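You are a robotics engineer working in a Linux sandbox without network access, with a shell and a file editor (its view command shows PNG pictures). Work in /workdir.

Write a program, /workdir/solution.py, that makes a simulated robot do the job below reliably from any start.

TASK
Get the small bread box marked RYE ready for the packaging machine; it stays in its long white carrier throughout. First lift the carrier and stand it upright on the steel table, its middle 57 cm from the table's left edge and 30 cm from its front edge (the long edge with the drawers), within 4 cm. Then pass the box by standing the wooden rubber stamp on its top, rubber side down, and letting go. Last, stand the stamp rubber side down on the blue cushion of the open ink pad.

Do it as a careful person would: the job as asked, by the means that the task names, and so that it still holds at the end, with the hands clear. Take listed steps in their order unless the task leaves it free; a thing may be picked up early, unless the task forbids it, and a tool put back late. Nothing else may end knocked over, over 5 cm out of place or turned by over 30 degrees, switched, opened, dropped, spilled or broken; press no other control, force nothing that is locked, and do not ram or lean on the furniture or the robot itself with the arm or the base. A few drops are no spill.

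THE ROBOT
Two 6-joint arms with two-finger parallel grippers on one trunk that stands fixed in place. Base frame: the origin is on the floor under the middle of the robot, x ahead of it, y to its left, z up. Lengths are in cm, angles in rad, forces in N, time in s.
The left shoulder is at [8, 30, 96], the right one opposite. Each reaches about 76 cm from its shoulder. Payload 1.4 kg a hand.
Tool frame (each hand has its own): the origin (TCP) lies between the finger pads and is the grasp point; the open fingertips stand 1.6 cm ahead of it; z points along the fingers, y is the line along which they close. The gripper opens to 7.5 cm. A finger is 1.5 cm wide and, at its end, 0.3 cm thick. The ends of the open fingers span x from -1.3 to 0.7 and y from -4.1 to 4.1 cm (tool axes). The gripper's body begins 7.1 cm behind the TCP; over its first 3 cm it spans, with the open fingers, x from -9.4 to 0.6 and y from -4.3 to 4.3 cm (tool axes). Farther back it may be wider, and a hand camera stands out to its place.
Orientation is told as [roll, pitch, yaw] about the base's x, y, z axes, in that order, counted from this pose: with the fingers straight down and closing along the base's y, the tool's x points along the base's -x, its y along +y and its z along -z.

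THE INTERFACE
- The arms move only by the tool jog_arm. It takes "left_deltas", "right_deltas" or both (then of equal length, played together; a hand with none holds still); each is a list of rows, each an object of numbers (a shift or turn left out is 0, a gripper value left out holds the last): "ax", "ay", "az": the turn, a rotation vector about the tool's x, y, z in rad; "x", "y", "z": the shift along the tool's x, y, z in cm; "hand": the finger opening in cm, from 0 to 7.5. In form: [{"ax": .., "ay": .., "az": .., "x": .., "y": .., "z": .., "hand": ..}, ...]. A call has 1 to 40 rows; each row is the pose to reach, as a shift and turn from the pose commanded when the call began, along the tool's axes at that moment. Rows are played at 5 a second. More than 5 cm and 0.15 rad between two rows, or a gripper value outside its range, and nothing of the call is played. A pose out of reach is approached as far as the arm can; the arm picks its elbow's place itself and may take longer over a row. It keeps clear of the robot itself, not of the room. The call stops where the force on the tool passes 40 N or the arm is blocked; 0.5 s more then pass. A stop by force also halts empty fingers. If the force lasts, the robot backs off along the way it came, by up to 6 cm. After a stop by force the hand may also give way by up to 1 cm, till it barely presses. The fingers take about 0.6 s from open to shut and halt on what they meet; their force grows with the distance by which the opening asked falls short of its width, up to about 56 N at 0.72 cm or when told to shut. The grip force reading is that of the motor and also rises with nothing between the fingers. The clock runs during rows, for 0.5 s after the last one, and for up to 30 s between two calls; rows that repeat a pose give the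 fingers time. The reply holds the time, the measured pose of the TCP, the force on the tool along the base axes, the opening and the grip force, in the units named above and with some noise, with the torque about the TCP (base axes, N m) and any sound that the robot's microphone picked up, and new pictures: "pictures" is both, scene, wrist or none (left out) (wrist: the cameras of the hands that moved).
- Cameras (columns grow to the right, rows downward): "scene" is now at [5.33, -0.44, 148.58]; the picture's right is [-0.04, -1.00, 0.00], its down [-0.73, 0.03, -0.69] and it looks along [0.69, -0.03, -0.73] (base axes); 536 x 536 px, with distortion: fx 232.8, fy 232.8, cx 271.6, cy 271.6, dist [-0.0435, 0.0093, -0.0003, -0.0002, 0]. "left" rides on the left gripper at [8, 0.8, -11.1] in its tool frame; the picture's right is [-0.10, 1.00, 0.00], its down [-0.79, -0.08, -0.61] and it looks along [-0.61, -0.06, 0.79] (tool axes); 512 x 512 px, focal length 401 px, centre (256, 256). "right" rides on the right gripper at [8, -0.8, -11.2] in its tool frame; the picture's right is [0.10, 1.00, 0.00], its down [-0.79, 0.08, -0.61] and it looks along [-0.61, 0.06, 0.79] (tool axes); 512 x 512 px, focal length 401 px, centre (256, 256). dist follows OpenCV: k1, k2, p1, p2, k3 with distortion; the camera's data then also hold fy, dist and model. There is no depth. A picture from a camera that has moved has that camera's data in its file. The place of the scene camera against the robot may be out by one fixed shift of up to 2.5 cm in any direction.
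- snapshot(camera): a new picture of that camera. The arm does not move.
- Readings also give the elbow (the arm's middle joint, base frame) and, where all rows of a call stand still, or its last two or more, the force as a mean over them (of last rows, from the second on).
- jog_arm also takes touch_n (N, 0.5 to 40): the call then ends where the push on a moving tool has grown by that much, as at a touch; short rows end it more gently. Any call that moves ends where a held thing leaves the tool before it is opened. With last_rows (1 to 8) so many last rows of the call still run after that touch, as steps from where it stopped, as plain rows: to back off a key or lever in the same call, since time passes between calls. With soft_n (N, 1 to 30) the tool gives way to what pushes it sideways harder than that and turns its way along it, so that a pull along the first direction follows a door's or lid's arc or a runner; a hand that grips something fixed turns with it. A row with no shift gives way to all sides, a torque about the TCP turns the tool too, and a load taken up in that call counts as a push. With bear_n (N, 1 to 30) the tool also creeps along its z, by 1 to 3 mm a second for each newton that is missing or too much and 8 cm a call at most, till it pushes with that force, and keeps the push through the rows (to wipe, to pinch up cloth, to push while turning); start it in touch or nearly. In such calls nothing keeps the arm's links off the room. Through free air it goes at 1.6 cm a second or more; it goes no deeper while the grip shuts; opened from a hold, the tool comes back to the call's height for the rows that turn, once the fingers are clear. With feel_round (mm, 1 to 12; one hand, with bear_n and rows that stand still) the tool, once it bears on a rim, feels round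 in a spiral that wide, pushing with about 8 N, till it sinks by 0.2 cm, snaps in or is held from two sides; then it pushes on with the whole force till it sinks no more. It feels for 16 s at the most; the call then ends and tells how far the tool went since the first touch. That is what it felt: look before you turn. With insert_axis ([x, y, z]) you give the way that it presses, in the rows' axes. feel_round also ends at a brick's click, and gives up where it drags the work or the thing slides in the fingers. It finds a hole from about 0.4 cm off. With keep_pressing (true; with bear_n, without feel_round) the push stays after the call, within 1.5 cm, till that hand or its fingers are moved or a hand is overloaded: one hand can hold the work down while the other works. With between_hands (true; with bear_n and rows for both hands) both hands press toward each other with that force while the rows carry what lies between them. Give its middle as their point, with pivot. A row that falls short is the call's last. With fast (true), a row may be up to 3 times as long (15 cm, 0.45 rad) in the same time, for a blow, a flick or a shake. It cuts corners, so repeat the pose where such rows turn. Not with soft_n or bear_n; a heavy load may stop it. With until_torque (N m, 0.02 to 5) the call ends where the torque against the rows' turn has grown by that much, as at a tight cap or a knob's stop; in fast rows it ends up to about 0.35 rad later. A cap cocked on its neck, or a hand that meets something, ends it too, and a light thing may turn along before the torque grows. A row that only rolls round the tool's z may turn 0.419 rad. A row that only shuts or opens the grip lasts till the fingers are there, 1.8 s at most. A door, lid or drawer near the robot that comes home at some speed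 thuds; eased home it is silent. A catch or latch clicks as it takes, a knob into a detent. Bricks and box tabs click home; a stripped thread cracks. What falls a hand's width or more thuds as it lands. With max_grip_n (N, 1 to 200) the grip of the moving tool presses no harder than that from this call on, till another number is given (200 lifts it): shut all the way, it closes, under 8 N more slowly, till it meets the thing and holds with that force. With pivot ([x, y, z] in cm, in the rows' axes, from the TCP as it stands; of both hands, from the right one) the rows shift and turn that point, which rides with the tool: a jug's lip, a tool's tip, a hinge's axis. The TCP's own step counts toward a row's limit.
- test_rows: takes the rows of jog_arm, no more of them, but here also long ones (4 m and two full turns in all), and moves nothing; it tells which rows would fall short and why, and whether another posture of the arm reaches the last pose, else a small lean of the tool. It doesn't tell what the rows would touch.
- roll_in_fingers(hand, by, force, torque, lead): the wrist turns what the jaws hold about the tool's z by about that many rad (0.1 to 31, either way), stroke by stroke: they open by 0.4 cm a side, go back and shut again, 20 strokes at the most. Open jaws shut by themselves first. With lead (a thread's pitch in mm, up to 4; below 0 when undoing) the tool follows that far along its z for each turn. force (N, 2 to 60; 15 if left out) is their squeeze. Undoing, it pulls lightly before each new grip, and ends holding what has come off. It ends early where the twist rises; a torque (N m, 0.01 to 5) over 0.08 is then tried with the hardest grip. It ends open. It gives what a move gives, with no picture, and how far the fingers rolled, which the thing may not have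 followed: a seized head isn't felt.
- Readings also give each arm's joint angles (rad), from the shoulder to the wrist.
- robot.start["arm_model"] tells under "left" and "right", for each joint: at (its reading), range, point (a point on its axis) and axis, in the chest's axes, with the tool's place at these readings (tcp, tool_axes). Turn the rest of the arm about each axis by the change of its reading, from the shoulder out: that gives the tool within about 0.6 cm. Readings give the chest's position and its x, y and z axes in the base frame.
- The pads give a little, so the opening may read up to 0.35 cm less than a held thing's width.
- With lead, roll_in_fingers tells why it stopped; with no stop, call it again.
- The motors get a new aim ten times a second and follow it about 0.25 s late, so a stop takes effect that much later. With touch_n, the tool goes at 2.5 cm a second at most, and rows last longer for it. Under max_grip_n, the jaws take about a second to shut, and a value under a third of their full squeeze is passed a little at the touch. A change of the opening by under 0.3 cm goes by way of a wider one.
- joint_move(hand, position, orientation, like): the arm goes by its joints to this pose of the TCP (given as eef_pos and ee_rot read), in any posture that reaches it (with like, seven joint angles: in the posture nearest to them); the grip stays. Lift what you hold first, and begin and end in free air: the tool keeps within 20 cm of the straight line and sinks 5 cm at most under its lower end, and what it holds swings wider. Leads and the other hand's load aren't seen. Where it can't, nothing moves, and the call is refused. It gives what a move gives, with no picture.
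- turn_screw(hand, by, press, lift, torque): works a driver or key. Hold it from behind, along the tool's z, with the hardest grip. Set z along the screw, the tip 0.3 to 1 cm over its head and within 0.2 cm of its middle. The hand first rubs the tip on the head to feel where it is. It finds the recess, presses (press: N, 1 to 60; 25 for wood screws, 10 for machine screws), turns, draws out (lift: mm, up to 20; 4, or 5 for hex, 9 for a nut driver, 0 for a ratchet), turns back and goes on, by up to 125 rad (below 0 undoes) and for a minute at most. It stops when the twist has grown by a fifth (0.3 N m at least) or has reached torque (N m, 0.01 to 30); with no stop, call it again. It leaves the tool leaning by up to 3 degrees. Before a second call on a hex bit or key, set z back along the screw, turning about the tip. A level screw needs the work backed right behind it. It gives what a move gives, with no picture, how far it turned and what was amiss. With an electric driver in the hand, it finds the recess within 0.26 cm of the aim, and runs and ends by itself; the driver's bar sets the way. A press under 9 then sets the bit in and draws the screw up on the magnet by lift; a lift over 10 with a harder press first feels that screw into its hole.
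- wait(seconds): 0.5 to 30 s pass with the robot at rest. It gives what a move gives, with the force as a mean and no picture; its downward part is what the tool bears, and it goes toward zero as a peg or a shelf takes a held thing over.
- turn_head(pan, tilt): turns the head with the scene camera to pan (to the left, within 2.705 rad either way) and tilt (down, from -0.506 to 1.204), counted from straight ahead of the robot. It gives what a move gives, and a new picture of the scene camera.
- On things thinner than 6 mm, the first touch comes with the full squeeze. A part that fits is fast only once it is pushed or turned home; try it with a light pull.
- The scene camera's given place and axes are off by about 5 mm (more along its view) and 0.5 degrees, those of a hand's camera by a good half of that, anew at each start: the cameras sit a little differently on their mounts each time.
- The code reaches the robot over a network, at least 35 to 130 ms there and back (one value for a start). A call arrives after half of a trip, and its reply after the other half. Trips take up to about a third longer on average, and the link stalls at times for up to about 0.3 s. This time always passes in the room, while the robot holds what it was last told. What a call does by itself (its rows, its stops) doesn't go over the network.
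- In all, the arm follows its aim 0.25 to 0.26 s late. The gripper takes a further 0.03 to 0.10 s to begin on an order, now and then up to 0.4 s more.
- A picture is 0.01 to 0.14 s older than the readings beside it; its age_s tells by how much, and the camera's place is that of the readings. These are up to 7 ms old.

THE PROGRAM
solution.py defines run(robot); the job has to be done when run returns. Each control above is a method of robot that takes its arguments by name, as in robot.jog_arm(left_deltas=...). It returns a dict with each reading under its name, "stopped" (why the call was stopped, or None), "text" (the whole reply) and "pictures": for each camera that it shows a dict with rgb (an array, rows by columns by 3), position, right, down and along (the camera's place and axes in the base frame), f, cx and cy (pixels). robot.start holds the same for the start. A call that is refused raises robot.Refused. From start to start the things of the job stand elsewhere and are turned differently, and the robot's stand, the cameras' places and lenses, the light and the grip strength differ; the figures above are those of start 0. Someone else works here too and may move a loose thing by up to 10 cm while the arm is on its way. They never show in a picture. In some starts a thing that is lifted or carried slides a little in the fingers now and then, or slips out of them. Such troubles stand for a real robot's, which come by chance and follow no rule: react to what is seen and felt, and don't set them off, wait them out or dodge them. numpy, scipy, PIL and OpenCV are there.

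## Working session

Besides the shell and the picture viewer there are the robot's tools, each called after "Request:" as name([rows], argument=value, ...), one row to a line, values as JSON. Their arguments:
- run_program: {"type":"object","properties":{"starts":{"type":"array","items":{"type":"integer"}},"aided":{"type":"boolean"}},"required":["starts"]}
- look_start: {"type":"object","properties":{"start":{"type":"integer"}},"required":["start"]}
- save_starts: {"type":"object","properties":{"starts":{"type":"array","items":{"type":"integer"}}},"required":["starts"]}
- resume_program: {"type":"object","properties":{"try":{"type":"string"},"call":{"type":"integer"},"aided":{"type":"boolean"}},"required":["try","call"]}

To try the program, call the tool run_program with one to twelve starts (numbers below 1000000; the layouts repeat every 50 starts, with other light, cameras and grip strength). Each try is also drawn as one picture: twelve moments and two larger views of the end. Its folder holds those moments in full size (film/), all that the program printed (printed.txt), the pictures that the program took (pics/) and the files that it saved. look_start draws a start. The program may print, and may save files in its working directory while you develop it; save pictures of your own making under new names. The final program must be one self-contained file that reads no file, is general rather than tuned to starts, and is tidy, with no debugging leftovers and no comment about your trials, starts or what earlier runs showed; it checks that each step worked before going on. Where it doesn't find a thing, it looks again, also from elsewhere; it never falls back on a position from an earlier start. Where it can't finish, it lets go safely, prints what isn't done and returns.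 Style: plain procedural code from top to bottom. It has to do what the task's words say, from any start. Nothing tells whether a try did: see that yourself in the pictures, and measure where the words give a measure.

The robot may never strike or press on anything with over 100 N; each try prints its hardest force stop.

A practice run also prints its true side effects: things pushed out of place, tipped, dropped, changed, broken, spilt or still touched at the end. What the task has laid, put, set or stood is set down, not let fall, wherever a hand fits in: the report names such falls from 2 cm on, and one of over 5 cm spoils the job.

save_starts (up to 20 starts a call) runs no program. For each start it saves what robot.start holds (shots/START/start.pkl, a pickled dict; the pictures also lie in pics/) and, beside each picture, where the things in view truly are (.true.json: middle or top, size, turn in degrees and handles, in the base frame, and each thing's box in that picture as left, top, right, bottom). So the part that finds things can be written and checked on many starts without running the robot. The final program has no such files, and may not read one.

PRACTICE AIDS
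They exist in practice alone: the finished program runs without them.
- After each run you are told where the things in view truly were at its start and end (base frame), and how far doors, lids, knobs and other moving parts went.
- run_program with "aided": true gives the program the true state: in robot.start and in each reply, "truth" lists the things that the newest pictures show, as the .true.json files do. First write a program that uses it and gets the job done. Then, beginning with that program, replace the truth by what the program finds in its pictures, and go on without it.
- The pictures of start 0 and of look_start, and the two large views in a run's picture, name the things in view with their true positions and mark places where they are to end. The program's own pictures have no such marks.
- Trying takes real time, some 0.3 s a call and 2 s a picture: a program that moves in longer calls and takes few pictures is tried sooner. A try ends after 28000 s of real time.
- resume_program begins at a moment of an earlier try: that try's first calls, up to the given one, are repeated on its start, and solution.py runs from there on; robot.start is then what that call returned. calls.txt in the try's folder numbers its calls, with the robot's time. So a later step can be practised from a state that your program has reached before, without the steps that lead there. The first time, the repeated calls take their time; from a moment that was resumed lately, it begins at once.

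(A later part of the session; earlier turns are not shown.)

```bash
cd /workdir/dev; cat p_head.py p_geo.py p_plan.py
```

```text
"""Move the bread carrier to its place, pass the RYE box with the stamp, put the stamp on the ink pad.

Lengths are in cm. Headings, dips and yaws are in degrees. A pose is a pair (position, rotation matrix).
The head camera finds things roughly; a hand's camera then measures them against that hand.
"""
import itertools

import cv2
import numpy as np
from scipy.optimize import least_squares
from scipy.spatial.transform import Rotation

STEPS = ("standing the carrier in its place", "passing the box", "standing the stamp on the ink pad")
HANDS = ("left", "right")
UP = np.array([0.0, 0.0, 1.0])

# The workplace
TABLE_Z = 86.0
GOAL_FROM_FRONT, GOAL_FROM_LEFT = 30.0, 57.0
BOX_TOP, BOX_HALF, RING_RADIUS = 11.5, 6.0, 3.1
CUSHION_TOP, CUSHION_HALF = 1.4, np.array([4.8, 2.9])
PAD_HALF = np.array([5.5, 10.8])  # with the open lid, on whichever side it lies

# The carrier in its own frame: origin on the table under its middle, x to its back, y to its left
END_WALL_Y = {"left": 19.0, "right": -18.65}
FRONT_WALL_BACK, FRONT_WALL_TOP, RIGHT_WALL_TOP = -5.9, 11.85, 13.8
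CARRIER_HALF = np.array([7.3, 19.35])
BOLT_GAP = 4.87
BOLTS = np.array([[-6.7, y, z] for y in (18.06, 6.19, -5.93, -17.03) for z in (10.33, 10.33 - BOLT_GAP)])
LID_IN_CARRIER = np.array([0.5, 0.1, 11.5])
LOAD_PER_HAND = 5.6
LIFT_HEIGHT, CARRY_HEIGHT = 6.0, 3.6  # at the outset, and where the arms are stretched

# The stamp in its own frame: origin in the middle of the rubber, x along the block
HANDLE = np.array([[1.6, 0.89], [3.64, 0.69], [5.37, 1.39], [5.98, 1.59], [6.9, 1.5], [7.34, 1.14], [7.8, 0.0]])
BLOCK_HALF, RUBBER_HALF = np.array([3.1, 1.6]), np.array([2.9, 1.4])
RUBBER_TOP, BLOCK_TOP, KNOB_Z, KNOB_RADIUS = 0.34, 1.6, 6.3, 1.59
STANDING = np.zeros(3), np.eye(3)
ON_ITS_SIDE = np.array([-3.0, 0.0, 1.6]), np.array([[0.0, 0.0, 1.0], [1.0, 0.0, 0.0], [0.0, 1.0, 0.0]])
ON_ITS_END = np.array([-2.4, 0.0, 3.4]), Rotation.from_euler("y", 107, degrees=True).as_matrix()
RESTS = ((STANDING, 180), (ON_ITS_SIDE, 360), (ON_ITS_END, 360))

# The arms
SWIVEL = {"left": np.array([6.0, 30.0, 96.0]), "right": np.array([6.0, -30.0, 96.0])}
UPPER_ARM, FOREARM, WRIST_LINK = 26.4, 25.2, 7.4
WRIST_IN_TOOL = np.array([-4.4, 0.0, -16.6])
STIFFNESS = (1000.0, 8000.0, 8000.0)  # wrist, elbow, shoulder in N cm per rad
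OPEN = 7.5
KNOB_IN_TOOL = np.array([-0.4, 0.0, -0.6])
FINGER_EDGE = np.array([[0.86, 5.58, -4.34], [0.78, 4.43, -1.37], [0.71, 3.92, 1.71], [0.36, 3.75, 1.54],
                        [-0.63, 3.75, 1.43], [-3.18, 3.75, -2.04]])  # of an open finger, as its camera sees it
HAND_POINTS = np.array([[x, y * side, z] for side in (-1, 1) for x, y, z in (
    (0.7, 4.1, 1.6), (-1.3, 4.1, 1.6), (0.7, 5.2, -3.0), (0.7, 6.3, -6.0),  # fingers
    (0.7, 6.3, -9.5), (0.7, 2.0, -7.5), (-9.4, 4.3, -7.1), (-9.4, 4.3, -11.0), (-1.0, 3.5, -17.0),  # body
    (4.5, 1.5, -12.0), (9.3, 2.3, -10.0), (9.0, 2.3, -13.0))])  # camera
DIPS, STEEP_DIPS, HEADINGS = (4, 9, 14, 18, 22, 26, 30, 35, 42), (50, 60, 72, 85, 92, 100), np.arange(-70, 91, 10)

# The cameras
SURE_FIT, GOOD_FIT, FAIR_FIT = 0.62, 0.5, 0.33
EDGE_GLARE = 0.4  # by how much the bright table seems to overlap the dark floor
HEAD_VIEWS = ((0.08, 0.87), (0.3, 0.95), (-0.15, 0.8), (0.1, 1.1))

state = {}  # the robot, its last reading and the poses that its hands are commanded to
scene = {}  # the poses of the things, as last seen


# ---------------------------------------------------------------- geometry

def turn(yaw):
    return Rotation.from_euler("z", yaw, degrees=True).as_matrix()


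def spin(vector):
    return Rotation.from_rotvec(vector).as_matrix()


def from_readings(angles):
    return Rotation.from_euler("xyz", angles).as_matrix() @ np.diag([-1.0, 1.0, -1.0])


def attitude(dip, heading):
    """Jaws level, fingers pointing along the heading and dipping below the horizontal."""
    return from_readings(np.radians([0.0, dip - 90.0, heading]))


def bearing(vector):
    return float(np.degrees(np.arctan2(vector[1], vector[0])))


def yaw_of(pose):
    return bearing(pose[1][:, 0])


def wrap(angle, period=180.0):
    return (angle + period / 2) % period - period / 2


def unit(vector):
    return vector / np.linalg.norm(vector, axis=-1, keepdims=True)


def between(start, end, share):
    twist = Rotation.from_matrix(end[1] @ start[1].T).as_rotvec()
    return start[0] + (end[0] - start[0]) * share, spin(twist * share) @ start[1]


def shifted(pose, shift):
    return pose[0] + np.asarray(shift, float), pose[1]


def heading_of(pose):
    return bearing(np.cross(pose[1][:, 1], UP))


def backed_off(pose, back, up):
    return shifted(pose, turn(heading_of(pose)) @ [-back, 0.0, up])


def dip_of(pose):
    return float(np.degrees(np.arctan2(-pose[1][2, 2], -pose[1][2, 0])))


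def drawn_back(pose, distance):
    """A pose on the way to a grip, which a flat hand comes to from the front and a steep one from above."""
    rise = np.radians(np.interp(dip_of(pose), (42, 50), (19, 75)))
    return backed_off(pose, distance * np.cos(rise), distance * np.sin(rise))


def gap(one, other):
    """The distance between two poses, seen from above."""
    return float(np.linalg.norm(one[0][:2] - other[0][:2]))


def placed(frame, pose):
    return frame[0] + frame[1] @ pose[0], frame[1] @ pose[1]


def relative(frame, pose):
    return frame[1].T @ (pose[0] - frame[0]), frame[1].T @ pose[1]


def tilt_of(pose):
    return float(np.degrees(np.arccos(np.clip(pose[1][2, 2], -1, 1))))


def toward_arm(hand, point):
    """The level direction from a point to the axis that this hand's arm swivels about."""
    return unit((SWIVEL[hand] - point) * [1, 1, 0])


def arm_shape(hand, pose):
    """Wrist, elbow and shoulder points for a tool pose, their common axis, and the wrist's bend and roll in rad."""
    position, axes = pose
    hinge = position + axes @ WRIST_IN_TOOL
    outward = -toward_arm(hand, hinge)
    side = np.cross(UP, outward)
    link = unit(axes[:, 2] - side * (axes[:, 2] @ side))
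    wrist, shoulder = hinge - WRIST_LINK * link, SWIVEL[hand] + 2.0 * outward
    span = np.linalg.norm(wrist - shoulder)
    rise = np.arccos(np.clip((UPPER_ARM ** 2 + span ** 2 - FOREARM ** 2) / (2 * UPPER_ARM * span), -1, 1))
    elbow = shoulder + UPPER_ARM * spin(-side * rise) @ unit(wrist - shoulder)
    forearm = unit(wrist - elbow)
    bend = np.arctan2(np.cross(forearm, link) @ side, forearm @ link) - 0.24
    return (wrist, elbow, shoulder), side, bend, np.arccos(np.clip(axes[:, 0] @ np.cross(side, link), -1, 1))


def spare_reach(hand, pose):
    wrist, _, shoulder = arm_shape(hand, pose)[0]
    return UPPER_ARM + FOREARM - np.linalg.norm(wrist - shoulder)


def in_reach(hand, pose, spare=0.15):
    """The pose, drawn toward the shoulder and pitched as far as the arm needs."""
    nearer = toward_arm(hand, pose[0])
    for _ in range(6):
        _, side, bend, _ = arm_shape(hand, pose)
        short, overbent = max(spare - spare_reach(hand, pose), 0.0), bend - np.clip(bend, -1.5, 1.5)
        if short + abs(overbent) < 0.002:
            break
        pose = pose[0] + nearer * short, spin(-side * 0.7 * overbent) @ pose[1]
    return pose


def strain(hand, pose):
    """The cost of a posture: a stretched arm is weak and inexact."""
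    _, side, bend, roll = arm_shape(hand, pose)
    spare = spare_reach(hand, pose)
    allowed = 0.1 < spare < 37.0 and abs(bend) < 1.48 and roll < 1.98 and abs(pose[1][:, 2] @ side) < 0.93
    return 3.0 * np.exp(-spare / 1.2) if allowed else np.inf


def against_sag(hand, pose, load):
    """The pose to command so that the soft joints give way to the wanted one under a load in N."""
    joints, side, _, _ = arm_shape(hand, pose)
    position, axes = pose
    for joint, stiffness in zip(joints, STIFFNESS):
        lever = np.cross(side, UP) @ (pose[0] - joint) + 2.0
        lift = spin(-side * load * lever / stiffness)
        position, axes = joint + lift @ (position - joint), lift @ axes
    return position, axes


# ---------------------------------------------------------------- carrying the carrier

def carrier_goal():
    return scene["table"][0] + scene["table"][1] @ [GOAL_FROM_FRONT, -GOAL_FROM_LEFT, 0.0]


def off_goal():
    return np.linalg.norm((scene["carrier"][0] - carrier_goal())[:2])


def wall_grip(hand, dip):
    """A pinch on an end wall, in the carrier's frame, with the inner finger just over the front wall."""
    depth = np.interp(dip, (15, 35), (2.9, 4.2)) if hand == "left" else 4.0
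    slope = np.radians(dip)
    z = FRONT_WALL_TOP + (0.0 if hand == "left" else 0.4) - depth * np.tan(slope) + 0.65 / np.cos(slope)
    return np.array([FRONT_WALL_BACK + depth, END_WALL_Y[hand], z]), attitude(dip, 0)


def plan_carry():
    """The pose to stand the carrier in and the grips to hold it by, which keep both arms within reach."""
    goal = carrier_goal()
    nearer = toward_arm("left", goal)
    others = [block for block in obstacles() if block[2] > TABLE_Z and gap(block[0], scene["carrier"]) > 19]
    rim = rectangle_outline(CARRIER_HALF)(UP)[::4, :3]
    plans = []
    for short, yaw in itertools.product(np.arange(0, 3.5, 0.4), range(-4, 17, 4)):
        end = goal + short * nearer, scene["table"][1] @ turn(yaw)
        crowded = sum(lift_needed(end, rim, others, margin) > 0 for margin in (0.5, 1.5))
        cost = 0.4 * short ** 2 + 0.04 * abs(yaw) + 2.0 * crowded
        grips = {}
        for hand, dips, weight in (("left", (35, 30, 25, 20, 15), 0.04), ("right", (30, 20, 10), 0.015)):
            poses = [placed(end, wall_grip(hand, dip)) for dip in dips]
            costs = [weight * (dips[0] - dip) + min(strain(hand, pose), 50 - 10 * min(spare_reach(hand, pose), 0))
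                     for dip, pose in zip(dips, poses)]
            cost, grips[hand] = cost + min(costs), wall_grip(hand, dips[np.argmin(costs)])
        plans.append((cost, end, grips))
    return min(plans, key=lambda plan: plan[0])[1:]


def carrier_by_hands():
    """Bring both hands before the carrier and measure it against each. None if it isn't found."""
    for back, height in ((14.0, 15.0), (17.0, 15.5), (15.0, 17.0)):
        carrier = scene["carrier"]
        travel({hand: placed(carrier, (np.array([-back, y, height]), attitude(43, 0)))
                for hand, y in zip(HANDS, (13.0, -12.5))})
        scene.update(zip(("carrier", "lid"), carrier_from_afar(look("scene"), scene["table"]) or ()))
        if gap(carrier, scene["carrier"]) < 2:
            seen = {hand: carrier_close(look(hand), scene["carrier"]) for hand in HANDS}
            if all(seen.values()) and gap(*seen.values()) < 7:
                seen = {hand: (levelled(hand, pose)[0], pose[1]) for hand, pose in seen.items()}
                state["reads_high"] = {hand: pose[0][2] - TABLE_Z for hand, pose in seen.items()}
                correct_head((scene["carrier"][0] - between(*seen.values(), 0.5)[0]) * [1, 1, 0])
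                return seen
    return None


def pinch_walls(seen, grips):
    """Take hold of both end walls of the carrier as each hand has seen it."""
    above = {}
    for hand, grip in grips.items():
        level = seen[hand][0], turn(yaw_of(seen[hand]))
        above[hand] = placed(level, shifted(grip, 3.0 * UP))[0], between(level, seen[hand], 0.8)[1] @ grip[1]
    if not (follow({hand: [backed_off((pose[0], state["aim"][hand][1]), 12.0, 3.5), backed_off(pose, 4.0, 2.8), pose]
                    for hand, pose in above.items()}, step=2.5) and settle(above, 0.5)):
        return False
    send({hand: shifted(state["aim"][hand], -3.7 * UP) for hand in HANDS}, step=1.0)
    set_jaws(HANDS, 0.0, max_grip_n=200)
    return all(0.4 < opening(hand) < 1.3 for hand in HANDS)


def within_reach(frame, grips):
    """The frame, drawn toward the robot as far as the arms need in order to hold it."""
    nearer = toward_arm("left", frame[0])
    for short in np.arange(0, 12, 0.2):
        trial = shifted(frame, nearer * short)
        if all(spare_reach(hand, placed(trial, grip)) > 0.15 for hand, grip in grips.items()):
            break
    return trial


def wall_level(hand, grip):
    """How high the nearest bolt lies in the hand's picture, in cm: it sinks as the wall slides in the fingers."""
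    if opening(hand) < 0.4:
        return None
    view, tool = look(hand), measured(hand)
    view.update(eye=placed(grip, relative(tool, (view["eye"], tool[1])))[0], axes=view["axes"] @ tool[1] @ grip[1].T)
    return bolt_level(view, BOLTS[0 if hand == "left" else 6])


def lift_and_stand(end, grips):
    """Carry the pinched carrier low over the table and stand it down. False if it slid in a hand on the way.

    The moves are brisk, because a loaded arm that lingers behind its command counts as blocked.
    """
    start = scene["carrier"]
    held = {hand: relative(start, measured(hand)) for hand in HANDS}
    levels = {hand: wall_level(hand, grips[hand]) for hand in HANDS}
    trim, slid = dict.fromkeys(HANDS, 0.0), dict.fromkeys(HANDS, 0.0)

    def raised(frame, height):
        return within_reach(shifted(frame, height * UP), held)

    def holding(hand, frame):
        return shifted(placed(frame, held[hand]), slid[hand] * UP)

    def bearing_up(hand, frame):
        return shifted(against_sag(hand, holding(hand, frame), LOAD_PER_HAND), trim[hand] * UP)

    first = raised(start, np.interp(gap(start, end), (5, 14), (CARRY_HEIGHT, LIFT_HEIGHT)))
    last = raised(end, CARRY_HEIGHT)
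    shares = np.linspace(0, 1, int(gap(first, last) / 4.5 + 1.6))
    for frame in [raised(start, 2.0)] + [between(first, last, share) for share in shares]:
        if not send({hand: bearing_up(hand, frame) for hand in HANDS}, step=2.4, caution=0):
            break
        for hand in HANDS:
            trim[hand] = np.clip(trim[hand] + 0.4 * (holding(hand, frame)[0] - measured(hand)[0])[2], -1.5, 2.0)
            level = wall_level(hand, grips[hand])
            if opening(hand) < 0.4:
                slid[hand] = CARRY_HEIGHT
            elif level is not None and levels[hand] is not None:  # either bolt of the pair may have been seen
                slid[hand] = max(wrap(levels[hand] - level - 1.4, BOLT_GAP) + 1.4, 0.0)
        trace("carry", (levels, slid))
        if max(slid.values()) > 1.2:
            break
    else:
        frame = raised(end, -0.3)
        follow({hand: [bearing_up(hand, raised(end, 1.0)), holding(hand, frame)] for hand in HANDS},
               step=1.8, caution=0)
    scene["carrier"] = np.r_[frame[0][:2], TABLE_Z], frame[1]
    for _ in range(2):
        floors = {hand: TABLE_Z + held[hand][0][2] + slid[hand] for hand in HANDS if opening(hand) > 0.4}
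        if any(measured(hand)[0][2] > floor + 0.5 for hand, floor in floors.items()):
            send({hand: (np.r_[measured(hand)[0][:2], floor - 0.5], measured(hand)[1])
                  for hand, floor in floors.items()}, step=1.5, caution=0)
    return max(slid.values()) <= 1.2


def release_walls():
    let_go(HANDS)
    follow({hand: [backed_off(measured(hand), 2.0, 4.5), backed_off(measured(hand), 12.0, 7.0)] for hand in HANDS},
           step=2.0)


def place_carrier():
    """The first step. True once the carrier has been lifted and stands in its place."""
    lifted = False
    for attempt in range(10):
        seen = carrier_by_hands()
        trace("carrier by hands", seen)
        end, grips = plan_carry()
        trace("carry plan", (end, grips))
        carried = False
        if seen:
            if pinch_walls(seen, grips):
                lifted, carried = True, lift_and_stand(end, grips)
            release_walls()
        if not survey("carrier"):
            return False
        trace("off goal", scene["carrier"][0] - carrier_goal())
        if lifted and (carried or attempt > 4) and off_goal() < min(3.1 + 0.15 * attempt, 4.0):
            return True
    return False


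# ---------------------------------------------------------------- planning the stamp's way

def on_knob(knob, axes):
    return knob - axes @ KNOB_IN_TOOL, axes


def stance_cost(hand, pose, blocks):
    """The cost of holding the knob at this tool pose, by the arm's posture and by how near it comes to things."""
    cost = strain(hand, shifted(pose, 2.0 * UP))
    if np.isfinite(cost):
        cost += 4.0 * np.exp(-spare_reach(hand, shifted(pose, (3.5 + max(state["reads_high"][hand], 0)) * UP)) / 1.2)
        points = HAND_POINTS + (HAND_POINTS[:, 2:] > -4) * (3.0 * UP @ pose[1]) * (dip_of(pose) > 45)
        poses = pose, drawn_back(pose, 4.0), drawn_back(pose, 8.0)
        for margin, penalty in ((3.0, 0.5), (2.0, 1.5), (1.0, np.inf)):
            if all(lift_needed(each, points, blocks, margin) <= 0 for each in poses):
                break
            cost += penalty
    return cost


def stance_costs(hand, foot, blocks):
    """For each dip and heading, the cost of holding the stamp with this hand while it stands at this place."""
    costs = np.full((len(DIPS), len(HEADINGS)), np.inf)
    for (row, dip), (column, heading) in itertools.product(enumerate(DIPS), enumerate(HEADINGS)):
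        askew = heading - bearing(foot - SWIVEL[hand])
        if abs(askew) <= 48:
            pose = on_knob(foot + KNOB_Z * UP, attitude(dip, heading))
            costs[row, column] = stance_cost(hand, pose, blocks) + 0.0006 * askew ** 2 + 0.003 * (dip - 38) ** 2
    return costs


def missed_cost(hand, dip):
    """The extra cost of a pick that is like one that has just failed."""
    return sum(1.5 + 2.0 * (abs(dip - tried) < 3) for other, tried in state["missed"] if other == hand)


def free_spots(blocks):
    """Places near the table's front where the stamp can be set down on its way."""
    table = scene["table"]
    spots = [table[0] + table[1] @ [x, -y, 0.0] for x in (6.0, 12.0) for y in np.arange(11.0, 85.0, 9.0)]
    raised = [block for block in blocks if block[2] > TABLE_Z]
    return [spot for spot in spots if lift_needed((spot, np.eye(3)), np.zeros((1, 3)), raised, 6.0) < 0]


def plan_righting():
    """A move that stands the lying stamp up, or else one that lays it down handier for that. None if there is none."""
    stamp, blocks, plans = scene["stamp"], obstacles(with_stamp=False), []
    spots = free_spots(blocks)
    for hand, dip, askew in itertools.product(HANDS, STEEP_DIPS, (0, -30, 30, 150, 180, 210)):
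        pick = on_knob(knob_of(stamp), attitude(dip, bearing(stamp[1][:, 2]) + askew))
        cost = stance_cost(hand, pick, blocks) + missed_cost(hand, dip) + 0.04 * abs(wrap(askew)) + 0.02 * (92 - dip)
        if not np.isfinite(cost):
            continue
        for spot in spots:
            outward = bearing(spot - SWIVEL[hand])
            for heading in range(-45, 46, 15) if askew == 0 and dip > 80 else ():
                put = on_knob(spot + KNOB_Z * UP, attitude(dip - tilt_of(stamp) + 7, heading))
                plans.append((cost + stance_cost(hand, put, blocks), (hand, "table", spot, pick[1], put[1])))
            for heading in outward + np.arange(-90, 91, 30):
                knob = spot + UP * KNOB_RADIUS + 3.0 * turn(heading - askew)[:, 0]
                put = on_knob(knob, attitude(dip, heading))
                then = min(strain(other, on_knob(knob, attitude(85, bearing(knob - SWIVEL[other])))) for other in HANDS)
                extra = 8.0 + then + 0.0004 * wrap(heading - askew - outward, 360) ** 2
                if np.isfinite(extra):
                    move = hand, "table", placed(put, relative(pick, stamp))[0], pick[1], put[1]
                    plans.append((cost + extra + stance_cost(hand, put, blocks), move))
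    cost, plan = min(plans, key=lambda plan: plan[0], default=(np.inf, None))
    trace("righting plan", plan and (cost, *plan[:3], dip_of(plan[2:4]), heading_of(plan[2:4]), dip_of(plan[3:]), heading_of(plan[3:])))
    return plan if np.isfinite(cost) else None


def plan_stamp(passed):
    """The first move of the cheapest way to the box's lid, unless it is passed, and on to the cushion, or None.

    The knob is round, so each move may turn the stamp; in the end it has to lie along the cushion.
    """
    stamp, lid, cushion = scene["stamp"], scene["lid"], scene.get("cushion")
    blocks = obstacles(with_stamp=False)
    places = [("here", stamp[0], 0.0)]
    places += [("table", spot, 1.0 * (relative(scene["table"], (spot, UP))[0][0] < 9)) for spot in free_spots(blocks)]
    if not passed:
        places.append(("lid", lid[0], 0.0))
        places += [("lid", lid[0] + off * toward_arm(hand, lid[0]), off ** 2 / 4)
                   for hand in HANDS for off in (1.4, 2.7)]
    if cushion:
        places.append(("cushion", cushion[0], 0.0))
    kinds = np.array([kind for kind, _, _ in places])
    stances = np.array([[stance_costs(hand, foot, blocks) for _, foot, _ in places] for hand in HANDS])
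    stances[:, 0] += np.array([[missed_cost(hand, dip) for dip in DIPS] for hand in HANDS])[..., None]
    turns = np.rint((HEADINGS - HEADINGS[:, None]) / 10).astype(int) % 18
    # moves[hand, from, to, dip, heading at the pick, heading at the place]
    moves = stances[:, :, None, :, :, None] + stances[:, None, :, :, None, :] + 3.0
    moves += np.array([extra for _, _, extra in places])[:, None, None, None]
    moves[:, :, 0] = np.inf
    by_turn = np.stack([moves[..., turns == k].min(axis=(0, 3, 4), initial=np.inf) for k in range(18)], axis=-1)
    onward = (np.arange(18)[:, None] + np.arange(18)) % 18

    def costs_on(arrived, through):
        """For each place and turn so far, the cost still to come for a stamp that has just been stood there."""
        costs = arrived
        for _ in range(3):
            leaving = (by_turn[:, :, None] + costs[:, onward]).min(axis=(1, 3))
            costs = np.where(np.isin(kinds, through)[:, None], leaving, arrived)
        return costs, leaving

    to_come = np.full((len(places), 18), np.inf)
    if cushion:
        askew = np.abs(wrap(yaw_of(stamp) + 10 * np.arange(18) - yaw_of(cushion)))
        to_come[-1] = np.where(askew < 11, 0.1 * askew, np.inf)
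    to_come, leaving = costs_on(to_come, ["table"])
    if not passed:
        yaws = np.radians(yaw_of(stamp) + 10 * np.arange(18) - yaw_of(lid))
        depths = RUBBER_HALF @ np.abs([np.cos(yaws), np.sin(yaws)])
        fronts = np.array([gap((foot,), lid) for _, foot, _ in places])[:, None] + depths
        on_lid = np.minimum(leaving, 100.0) + np.maximum(fronts - BOX_HALF + 2.2, 0.0) ** 2
        to_come = costs_on(np.where((kinds == "lid")[:, None], on_lid, np.inf), ["table"])[0]
    first = moves[:, 0] + to_come[:, turns][:, None]
    if cushion and gap(stamp, cushion) < 7:
        first[:, kinds == "cushion"] = np.inf  # the stamp hides a part of it, so it can't be measured
    if not np.isfinite(first.min()):
        return None
    hand, place, dip, pick, put = np.unravel_index(first.argmin(), first.shape)
    trace("stamp plan", (HANDS[hand], places[place][0], places[place][1], DIPS[dip], HEADINGS[pick], HEADINGS[put], first.min()))
    return HANDS[hand], *places[place][:2], attitude(DIPS[dip], HEADINGS[pick]), attitude(DIPS[dip], HEADINGS[put])
```

```bash
cd /workdir/dev; cat p_job.py p_move.py
```

```text
# ---------------------------------------------------------------- moving the stamp

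def sight_target(hand, kind, foot, axes):
    """Measure the cushion or the lid with the empty hand, or give None if it isn't found.

    Gives by how much this hand's readings differ from the scene there, and the yaw that the stamp needs, if any.
    """
    for back in (0.0, 4.0):
        if kind == "cushion":
            travel({hand: backed_off(on_knob(foot + KNOB_Z * UP, axes), 4.5 + back, 0.5 + back / 2)})
            known = scene["cushion"]
            seen = cushion_close(look(hand), known, 4.5)
        else:
            over = np.r_[foot[:2], TABLE_Z + 15.0], attitude(43, heading_of((foot, axes)))
            travel({hand: backed_off(over, 15.0 + back, 0.0)})
            known = scene["carrier"]
            seen = carrier_close(look(hand), known)
        trace(kind + " close", seen)
        if seen:
            seen = levelled(hand, seen)
            return seen[0] - known[0], yaw_of(seen) if kind == "cushion" else None
    return (UP * state["reads_high"][hand], None) if kind == "lid" else None


def sight_stamp(hand, axes):
    """Measure the stamp against the hand from a little way off. None if it isn't as the move was planned for."""
    expected = scene["stamp"]
    ground = expected[0] + UP * (state["reads_high"][hand] - 2.0 * lying(expected))
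    pose = on_knob(knob_of(expected), axes if lying(expected) else attitude(40, heading_of((None, axes))))
    for distance in (1.0, 1.4):
        travel({hand: backed_off(pose, *distance * np.array((6.0, 11.0) if lying(expected) else (11.0, 6.5)))})
        stamp, quality = stamp_anyhow(look(hand), ground)
        trace("stamp first", (stamp, quality))
        if quality > GOOD_FIT:
            break
    else:
        state["searched"].append(scene.pop("stamp"))
        return None
    if not lying(stamp):
        stamp = levelled(hand, stamp)
    if not (lying(stamp) or lying(expected)):
        state["reads_high"][hand] = np.clip(stamp[0][2] - expected[0][2], -2.5, 3.5)
    if gap((knob_of(stamp),), (knob_of(expected),)) > 4.5 or stamp[1][:, 2] @ expected[1][:, 2] < 0.93:
        hovers = knob_of(stamp)[2] - KNOB_RADIUS - TABLE_Z
        scene["stamp"] = shifted(stamp, -UP * (hovers if lying(stamp) and hovers < 4 else state["reads_high"][hand]))
        return None
    if not lying(stamp) and abs(wrap(yaw_of(stamp) - yaw_of(expected))) > 20:
        scene["stamp"] = expected[0], stamp[1]
        return None
    return stamp


def grip_knob(hand, stamp, axes):
    """Close in on the knob, looking again at each step, and grip it. Gives the stamp's pose in the tool, or None."""
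    in_tool = KNOB_IN_TOOL + [0.0, 0.0, 1.6 * lying(stamp)]
    goal = drawn_back((knob_of(stamp) - axes @ in_tool, axes), 3.7)
    follow({hand: [drawn_back(goal, 3.3), goal]}, step=2.0)
    stamp, quality = stamp_close(look(hand), stamp, 2.5)
    knob, sure = knob_of(stamp), quality > SURE_FIT
    for slack in (1.0, 1.0, 1.0, 1.2, 1.5, 2.0):
        trace("stamp near", (stamp, quality))
        if not sure or quality < FAIR_FIT or np.linalg.norm(knob_of(stamp) - knob) > 2.5:
            break
        error = knob_of(stamp) - placed(measured(hand), (in_tool, axes))[0]
        if np.all(np.abs(error @ axes) < slack * np.array([0.45, 0.4, 0.7])):
            held = relative(measured(hand), stamp)
            if lying(stamp):
                lower_onto(hand, shifted(measured(hand), -UP))
                send({hand: measured(hand)})
            set_jaws([hand], 0.0, max_grip_n=45)
            if (2.3 if lying(stamp) else 2.6) < opening(hand) < 3.5:
                return held
            let_go([hand])
            break
        goal = shifted(measured(hand), error)
        if not (send({hand: shifted(state["aim"][hand], error)}, step=1.5) and settle({hand: goal}, 0.3)):
            break
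        stamp, quality = stamp_again(look(hand), stamp)
    state["missed"].append((hand, dip_of((None, axes))))
    send({hand: drawn_back(state["aim"][hand], 8.5)}, step=2.0)
    return None


def holding_stamp(hand):
    return opening(hand) > 1.0


def stamp_in_tool(hand, held):
    """The held stamp's pose in the tool's frame, measured anew, since it may have slid."""
    stamp, quality = stamp_again(look(hand), placed(measured(hand), held))
    trace("stamp held", (stamp, quality))
    return relative(measured(hand), stamp) if quality > GOOD_FIT else held


def carry_stamp(hand, held, goal, margin):
    """Draw the held stamp back, take it over what is in the way, and bring it in toward the goal from the front."""
    points = np.vstack([HAND_POINTS, held[0] + rectangle_outline(BLOCK_HALF)(UP)[::3, :3] @ held[1].T])
    start, blocks = state["aim"][hand], obstacles(with_stamp=False)
    leave, enter = (backed_off(pose, 13.0 * (pose[0][2] > TABLE_Z + 15), 0.0) for pose in (start, goal))
    legs = [start, goal] if gap(start, goal) < 12 else [start, leave, enter, goal]
    path = [pose for ends in zip(legs, legs[1:]) for pose in hop(hand, *ends, points, blocks, margin)[:-1]]
    return follow({hand: path + [goal]}, step=2.5)


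def target_shift(kind):
    """How far someone has moved the cushion or the lid, as far as the head can tell past the arm."""
    if kind == "table":
        return np.zeros(3)
    view = look("scene")
    if kind == "cushion":
        seen = {"cushion": cushion_from_afar(view, scene["table"])}
    else:
        seen = dict(zip(("carrier", "lid"), carrier_from_afar(view, scene["table"]) or ()))
    trace("target now", (seen.get(kind), scene[kind]))
    if not (seen.get(kind) and 2.5 < gap(seen[kind], scene[kind]) < 13):
        return np.zeros(3)
    shift = seen[kind][0] - scene[kind][0]
    scene.update(seen)
    return shift


def put_stamp(hand, held, foot, axes, kind, yaw):
    """Carry the held stamp to a place and set it down, turned to a yaw if one is given. Gives its pose, or None."""
    def tool_pose():
        stamp = None, axes @ held[1]
        lean = np.cross(stamp[1][:, 2], UP) * (not lying(stamp))
        lean *= max(1 - 0.12 / max(np.linalg.norm(lean), 1e-6), 0)
        twist = 0.0 if yaw is None else np.clip(wrap(yaw - yaw_of(stamp)), -15, 15)
        turned = turn(twist) @ spin(lean) @ axes
        return foot - turned @ held[0], turned

    for margin in (2.5, 5.0, 7.0):
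        arrived = carry_stamp(hand, held, shifted(tool_pose(), 3.2 * UP), margin)
        if not holding_stamp(hand):
            return None
        held = stamp_in_tool(hand, held)
        if arrived:
            break
    if arrived:
        foot = foot + target_shift(kind)
        goal = tool_pose()
        send({hand: shifted(goal, 2.6 * UP)}, step=1.5)
    else:
        goal = np.r_[measured(hand)[0][:2], TABLE_Z + KNOB_Z], measured(hand)[1]
    lower_onto(hand, goal)
    trace("lowered", None)
    return placed(measured(hand), held) if holding_stamp(hand) else None


def rests_on_cushion(stamp, cushion, eye):
    """Whether the whole rubber is on the cushion, by one picture of both."""
    height = (stamp[0] - cushion[0]) @ cushion[1][:, 2]
    sight = stamp[0] - eye
    foot, axes = relative(cushion, (stamp[0] - 0.6 * sight * height / (sight @ cushion[1][:, 2]), stamp[1]))
    overhang = np.abs(foot[:2]) + np.abs(axes[:2, :2]) @ RUBBER_HALF - CUSHION_HALF
    trace("on cushion", (foot, yaw_of((foot, axes)), height, overhang))
    return abs(height) < 1.3 and overhang.max() < -0.15


def check_stamp(hand, stamp, kind, height, offset):
    """Draw back from the released stamp and note where it is. True if it stands upright on the target."""
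    start = state["aim"][hand]
    send({hand: backed_off(start, 5.0, 1.0)}, step=2.0)
    for back, up, dip in ((8.0, 1.5, max(dip_of(start), 30)), (11.0, 5.5, 42)):
        send({hand: (backed_off(start, back, up)[0], attitude(dip, heading_of(start)))}, step=2.0)
        view = look(hand)
        seen, quality = stamp_close(view, stamp, 2.5)
        trace("stamp put", (seen, quality))
        if quality < GOOD_FIT or tilt_of(seen) > 18:
            continue
        scene["stamp"] = np.r_[(levelled(hand, seen)[0] - offset)[:2], height], turn(yaw_of(seen))
        if kind == "table":
            return True
        if kind == "lid":
            return np.abs(relative(scene["lid"], scene["stamp"])[0][:2]).max() < 4.0
        cushion = cushion_close(view, shifted(scene["cushion"], offset), 2.5, seen)
        if cushion and rests_on_cushion(seen, cushion, view["eye"]):
            return True
    return False


def front_of_lid():
    """Where a hand looks for the stamp on the lid, since the head can't tell its wood from the card."""
    return shifted(scene["lid"], 2.7 * toward_arm("right", scene["lid"][0]))


def move_stamp(hand, kind, foot, pick_axes, put_axes):
    """One pick and place. True if the stamp is then seen to stand where it should."""
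    park([other for other in HANDS if other != hand])
    target = kind == "table" or sight_target(hand, kind, foot, put_axes)
    stamp = target and sight_stamp(hand, pick_axes)
    held = stamp and grip_knob(hand, stamp, pick_axes)
    if not held:
        return False
    offset, yaw = (UP * state["reads_high"][hand], None) if kind == "table" else target
    del scene["stamp"]
    state.update(missed=[], searched=[])
    send({hand: shifted(state["aim"][hand], 3.0 * UP)}, step=1.5)
    stamp = holding_stamp(hand) and put_stamp(hand, stamp_in_tool(hand, held), foot + offset, put_axes, kind, yaw)
    let_go([hand])
    if stamp and not lying(stamp):
        return check_stamp(hand, stamp, kind, foot[2], offset)
    if gap(measured(hand), scene["lid"]) < BOX_HALF + 1:
        scene["stamp"] = front_of_lid()
    send({hand: backed_off(state["aim"][hand], 3.0, 7.0)}, step=2.0)
    return False


def find_stamp():
    """Enter the likeliest pose of the stamp into the scene: where the head sees it, or else on the lid or the pad."""
    if not survey("carrier", "stamp"):
        guess = first_unsearched(filter(None, (front_of_lid(), scene.get("cushion"))))
        if guess:
            scene["stamp"] = guess
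            state["searched"].append(guess)
    return "stamp" in scene


def bring_stamp(kind):
    """Stand the stamp on the lid or on the cushion, by as many moves as that takes."""
    for _ in range(32):
        if "stamp" not in scene and not find_stamp():
            return False
        plan = plan_righting() if lying(scene["stamp"]) else plan_stamp(passed=kind == "cushion")
        if plan is None:
            state["searched"].append(scene.pop("stamp"))
        elif move_stamp(*plan):
            if plan[1] == kind:
                return True
        elif "stamp" in scene:
            known = scene["stamp"]
            survey("carrier", kind)
            scene["stamp"] = known
    return False


# ---------------------------------------------------------------- the job

def do_job(undone):
    """Take the steps in their order, striking each off the list once it is seen to be done."""
    send({hand: shifted(measured(hand), 9.0 * UP) for hand in HANDS})
    send({hand: (np.r_[measured(hand)[0][:2], 110.0], attitude(35, 0)) for hand in HANDS})
    if not (survey("carrier") and place_carrier()):
        return
    undone.remove(STEPS[0])
    if not bring_stamp("lid"):
        return
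    undone.remove(STEPS[1])
    survey("carrier", "cushion")
    if not ("cushion" in scene and bring_stamp("cushion")):
        return
    undone.remove(STEPS[2])
    if survey("carrier") and off_goal() > 4.2 and not place_carrier():
        undone.append(STEPS[0])


def set_down_and_let_go():
    """Lower whatever the hands hold till it is borne, and open them."""
    state["aim"] = {hand: measured(hand) for hand in HANDS}
    hands = [hand for hand in HANDS if opening(hand) < OPEN - 1]
    if hands:
        send({hand: shifted(measured(hand), -16.0 * UP) for hand in hands}, step=1.0, touch_n=10)
        let_go(hands)
        send({hand: backed_off(measured(hand), 6.0, 6.0) for hand in hands}, step=2.0)


def run(robot):
    scene.clear()
    state.update(robot=robot, reading=robot.start, head_shift=np.zeros(3), reads_high=dict.fromkeys(HANDS, 0.0),
                 camera_errors={}, adrift=set(HANDS), missed=[], searched=[])
    state["aim"] = {hand: measured(hand) for hand in HANDS}
    undone = list(STEPS)
    try:
        do_job(undone)
    except (robot.Refused, ValueError, LookupError, cv2.error) as error:
        print("The job was broken off:", repr(error))
    set_down_and_let_go()
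    park()
    print("Not done: " + "; ".join(undone) if undone else "Done.")


# ---------------------------------------------------------------- keeping clear of things

def obstacles(with_stamp=True):
    """What stands in the way, as blocks: a level pose, half widths, and the height of the top."""
    def block(frame, x, y, half, top):
        return (frame[0] + frame[1] @ [x, y, 0.0], frame[1]), np.array(half), TABLE_Z + top

    blocks = [block(box, 0, 0, [BOX_HALF, BOX_HALF], BOX_TOP) for box in scene.get("boxes", [])]
    if "table" in scene:
        blocks.append(block(scene["table"], 50, -100, [50, 100], 0.0))
    if "carrier" in scene:
        blocks.append(block(scene["carrier"], 0, 0, CARRIER_HALF, FRONT_WALL_TOP))
        blocks.append(block(scene["carrier"], 0, END_WALL_Y["right"], [CARRIER_HALF[0], 0.5], RIGHT_WALL_TOP))
    if "cushion" in scene:
        blocks.append(block(scene["cushion"], 0, 0, PAD_HALF, CUSHION_TOP + 0.2))
    if with_stamp and "stamp" in scene:
        foot, knob = scene["stamp"][0], knob_of(scene["stamp"])
        frame = (foot + knob) / 2, turn(bearing(knob - foot))
        blocks.append(block(frame, 0, 0, [gap((foot,), (knob,)) / 2 + 3, 3], max(knob[2], foot[2]) + 2 - TABLE_Z))
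    return blocks


def lift_needed(pose, points, blocks, margin):
    """How far a tool pose must rise for these points of the tool's frame to clear the blocks by a margin."""
    points = pose[0] + points @ pose[1].T
    lift = -np.inf
    for frame, half, top in blocks:
        over = np.all(np.abs((points - frame[0]) @ frame[1][:, :2]) < half + margin, axis=1)
        lift = max(lift, top + margin - points[over, 2].min(initial=np.inf))
    return lift


def hop(hand, start, goal, points, blocks, margin=3.0):
    """Waypoints along the straight line from start to goal, raised just enough to pass over the blocks."""
    line = [between(start, goal, share) for share in np.linspace(0, 1, 25)]
    droop = 1.0 + max(state["reads_high"][hand], 0.0)
    heights = np.array([pose[0][2] + max(lift_needed(pose, points, blocks, margin) + droop, 0) for pose in line])
    for first, last in itertools.combinations(range(len(line)), 2):
        chord = np.linspace(heights[first], heights[last], last - first + 1)
        heights[first:last + 1] = np.maximum(heights[first:last + 1], chord)
    return [(np.r_[pose[0][:2], height], pose[1]) for pose, height in zip(line, heights)] + [goal]


# ---------------------------------------------------------------- moving

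def measured(hand):
    reading = state["reading"]
    return np.array(reading[hand + "_eef_pos"]), from_readings(reading[hand + "_ee_rot"])


def opening(hand):
    return state["reading"][hand + "_gripper_width"]


def paced(paths, step, caution):
    """Poses for the rows along the hands' paths from where they are commanded now, easing in and out.

    An arm that is nearly stretched strays from its readings unless it goes slowly.
    """
    fine, lengths = {}, []
    for hand, path in paths.items():
        path, shares = [state["aim"][hand]] + path, np.linspace(0, 1, 2 + 24 // len(path))[1:]
        path = fine[hand] = path[:1] + [in_reach(hand, between(*ends, share))
                                        for ends in zip(path, path[1:]) for share in shares]
        root = np.sqrt([max(spare_reach(hand, pose), 0.1) + 0.05 for pose in path])
        lengths += [np.abs(np.diff(8.0 * root - caution * step / root)) + 1e-6,
                    [np.linalg.norm(b[0] - a[0]) for a, b in zip(path, path[1:])],
                    [32 * Rotation.from_matrix(b[1] @ a[1].T).magnitude() for a, b in zip(path, path[1:])]]
    marks = np.r_[0, np.cumsum(np.max(lengths, axis=0))]
    speeds = np.r_[0.5, np.ones(int(marks[-1] / step)), 0.6, 0.25] if marks[-1] > 0.1 else np.ones(1)
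    stops = np.interp(marks[-1] * np.cumsum(speeds) / speeds.sum(), marks, np.arange(len(marks)))
    legs = np.minimum(stops.astype(int), len(marks) - 2)
    return {hand: [between(path[leg], path[leg + 1], stop - leg) for leg, stop in zip(legs, stops)]
            for hand, path in fine.items()}


def follow(paths, step=3.0, width=None, hold=0, caution=9.0, **options):
    """Command the hands along lists of poses. False if a call was cut short."""
    aim, grip = state["aim"], {} if width is None else {"hand": width}
    paths = {hand: path + path[-1:] * hold for hand, path in paced(paths, step, caution).items()}
    for first in range(0, max(map(len, paths.values())), 40):
        for hand, path in paths.items():
            rows = [relative(aim[hand], pose) for pose in path[first:first + 40]]
            rows = [[*shift.tolist(), *Rotation.from_matrix(axes).as_rotvec().tolist()] for shift, axes in rows]
            options[hand + "_deltas"] = [dict(zip(("x", "y", "z", "ax", "ay", "az"), row), **grip) for row in rows]
        reading = state["reading"] = state["robot"].jog_arm(**options)
        if reading["stopped"] or "out of reach" in reading["text"]:
            aim.update({hand: measured(hand) for hand in paths})
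            state["adrift"].update(paths)
            return False
        aim.update({hand: path[first:first + 40][-1] for hand, path in paths.items()})
    return True


def send(goals, **options):
    return follow({hand: [goal] for hand, goal in goals.items()}, **options)


def settle(goals, within):
    """Make up for what the soft joints fall short of their goals in free air."""
    for _ in range(3):
        errors = {hand: goal[0] - measured(hand)[0] for hand, goal in goals.items()}
        errors = {hand: error for hand, error in errors.items() if np.linalg.norm(error) > within}
        if not errors:
            break
        if any(np.linalg.norm(state["aim"][hand][0] - measured(hand)[0]) > 2.5 for hand in errors):
            return False
        if not send({hand: shifted(state["aim"][hand], 0.8 * error) for hand, error in errors.items()}, step=1.5):
            return False
    return True


def lower_onto(hand, goal):
    """Go down in short steps, keeping over the goal, until the hand no longer follows or has lost its hold."""
    for step in range(25):
        before = measured(hand)[0]
        aside = np.clip(0.7 * (goal[0] - before) * [1, 1, 0], -1.5, 1.5)
        send({hand: shifted(state["aim"][hand], aside - UP)}, step=0.7)
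        height = measured(hand)[0][2]
        borne = before[2] - height < 0.5 and (height < goal[0][2] + 2 or height > state["aim"][hand][0][2] + 3)
        if opening(hand) < 1.0 or (step and borne):
            return


def travel(goals):
    """Take empty hands to their goals, over whatever is in the way."""
    goals = {hand: in_reach(hand, goal, 1.2) for hand, goal in goals.items()}
    return any(follow({hand: hop(hand, state["aim"][hand], goal, HAND_POINTS, obstacles(), margin)
                       for hand, goal in goals.items()}, step=4.0) for margin in (3.0, 6.0))


def set_jaws(hands, width, **options):
    return send({hand: state["aim"][hand] for hand in hands}, width=width, hold=3, **options)


def let_go(hands):
    """Stop pushing on what is held, and open the jaws. A free hand rests where it is commanded to."""
    send({hand: measured(hand) for hand in hands}, step=1.5)
    set_jaws(hands, OPEN)
    state["aim"].update({hand: measured(hand) for hand in state["adrift"].intersection(hands)})


def park(hands=HANDS):
    """Take the hands up and aside, out of the head's view of the table.

    After a call that was cut short the commanded pose is known only roughly; a move by the joints sets it anew.
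    """
    goals = {hand: (np.array([28.0, 48.0 * side, 110.0]), attitude(35, 25 * side))
             for hand, side in zip(HANDS, (1, -1)) if hand in hands}
    away = {hand: goal for hand, goal in goals.items() if np.linalg.norm(goal[0] - measured(hand)[0]) > 4}
    if away and not travel(away):
        return
    for hand in sorted(state["adrift"].intersection(hands)):
        angles = Rotation.from_matrix(goals[hand][1] @ from_readings(np.zeros(3))).as_euler("xyz")
        try:
            state["reading"] = state["robot"].joint_move(hand=hand, position=goals[hand][0].tolist(),
                                                         orientation=angles.tolist(),
                                                         like=list(state["reading"][hand + "_joint angles"]))
        except state["robot"].Refused:
            continue
        state["aim"][hand] = goals[hand]
        state["adrift"].remove(hand)


# ---------------------------------------------------------------- looking

def look(camera):
    """A new picture, with the camera's place put right. A hand's camera is gauged by the open fingers."""
    view, errors = prepared(state["robot"].snapshot(camera=camera)["pictures"][camera]), state["camera_errors"]
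    if camera in HANDS and camera not in errors and opening(camera) > OPEN - 0.1:
        error, quality = camera_error(view, measured(camera))
        trace("camera error", (camera, error, quality))
        if quality > SURE_FIT:
            errors[camera] = error
    view["eye"] -= measured(camera)[1] @ errors.get(camera, np.zeros(3)) if camera in HANDS else state["head_shift"]
    return view


def correct_head(shift):
    """Take a further shift off the place of the head's camera, and off all that it has seen."""
    state["head_shift"] = state["head_shift"] + shift
    for name, known in scene.items():
        scene[name] = [shifted(box, -shift) for box in known] if name == "boxes" else shifted(known, -shift)


def levelled(hand, pose):
    """A level thing's pose as a hand saw it, freed of the tilt by which that hand's readings are off."""
    error, tcp = spin(np.cross(pose[1][:, 2], UP)), measured(hand)[0]
    return tcp + error @ (pose[0] - tcp), turn(yaw_of((None, error @ pose[1])))


def first_unsearched(poses):
    """The first of these poses near which no hand has looked for the stamp in vain."""
    return next((pose for pose in poses if all(gap(pose, other) > 4 for other in state["searched"])), None)


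def note_things(view):
    """Enter what this picture of the head shows into the scene."""
    if "table" not in scene:
        table = table_corner(view)
        found = table and carrier_from_afar(view, table, height_spread=2.0)
        if not found:
            return {}
        correct_head(UP * (found[0][0][2] - TABLE_Z))
        view["eye"] -= state["head_shift"]
        scene["table"] = table_corner(view) or table
    seen = dict(zip(("carrier", "lid"), carrier_from_afar(view, scene["table"]) or ()))
    seen["cushion"] = cushion_from_afar(view, scene["table"])
    if "lid" in seen:
        seen["boxes"] = [box for box in loose_boxes(view, scene["table"]) if gap(box, seen["lid"]) > 9]
        seen["stamp"] = first_unsearched(stamp_from_afar(view, scene["table"], seen["boxes"] + [seen["lid"]]))
    return {name: pose for name, pose in seen.items() if pose is not None}


def survey(*needed):
    """Look the table over with the hands aside, in further directions till all that is needed has been seen."""
    park()
    seen = {}
    for pan, tilt in HEAD_VIEWS:
        state["reading"] = state["robot"].turn_head(pan=pan, tilt=tilt)
        view = prepared(state["reading"]["pictures"]["scene"])
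        view["eye"] -= state["head_shift"]
        seen = {**note_things(view), **seen}
        if all(name in seen for name in needed):
            break
    if "stamp" not in needed and "stamp" in scene and scene["stamp"][0][2] > TABLE_Z + 1:
        seen.pop("stamp", None)
    scene.update(seen)
    trace("survey", seen)
    return all(name in seen for name in needed)
```

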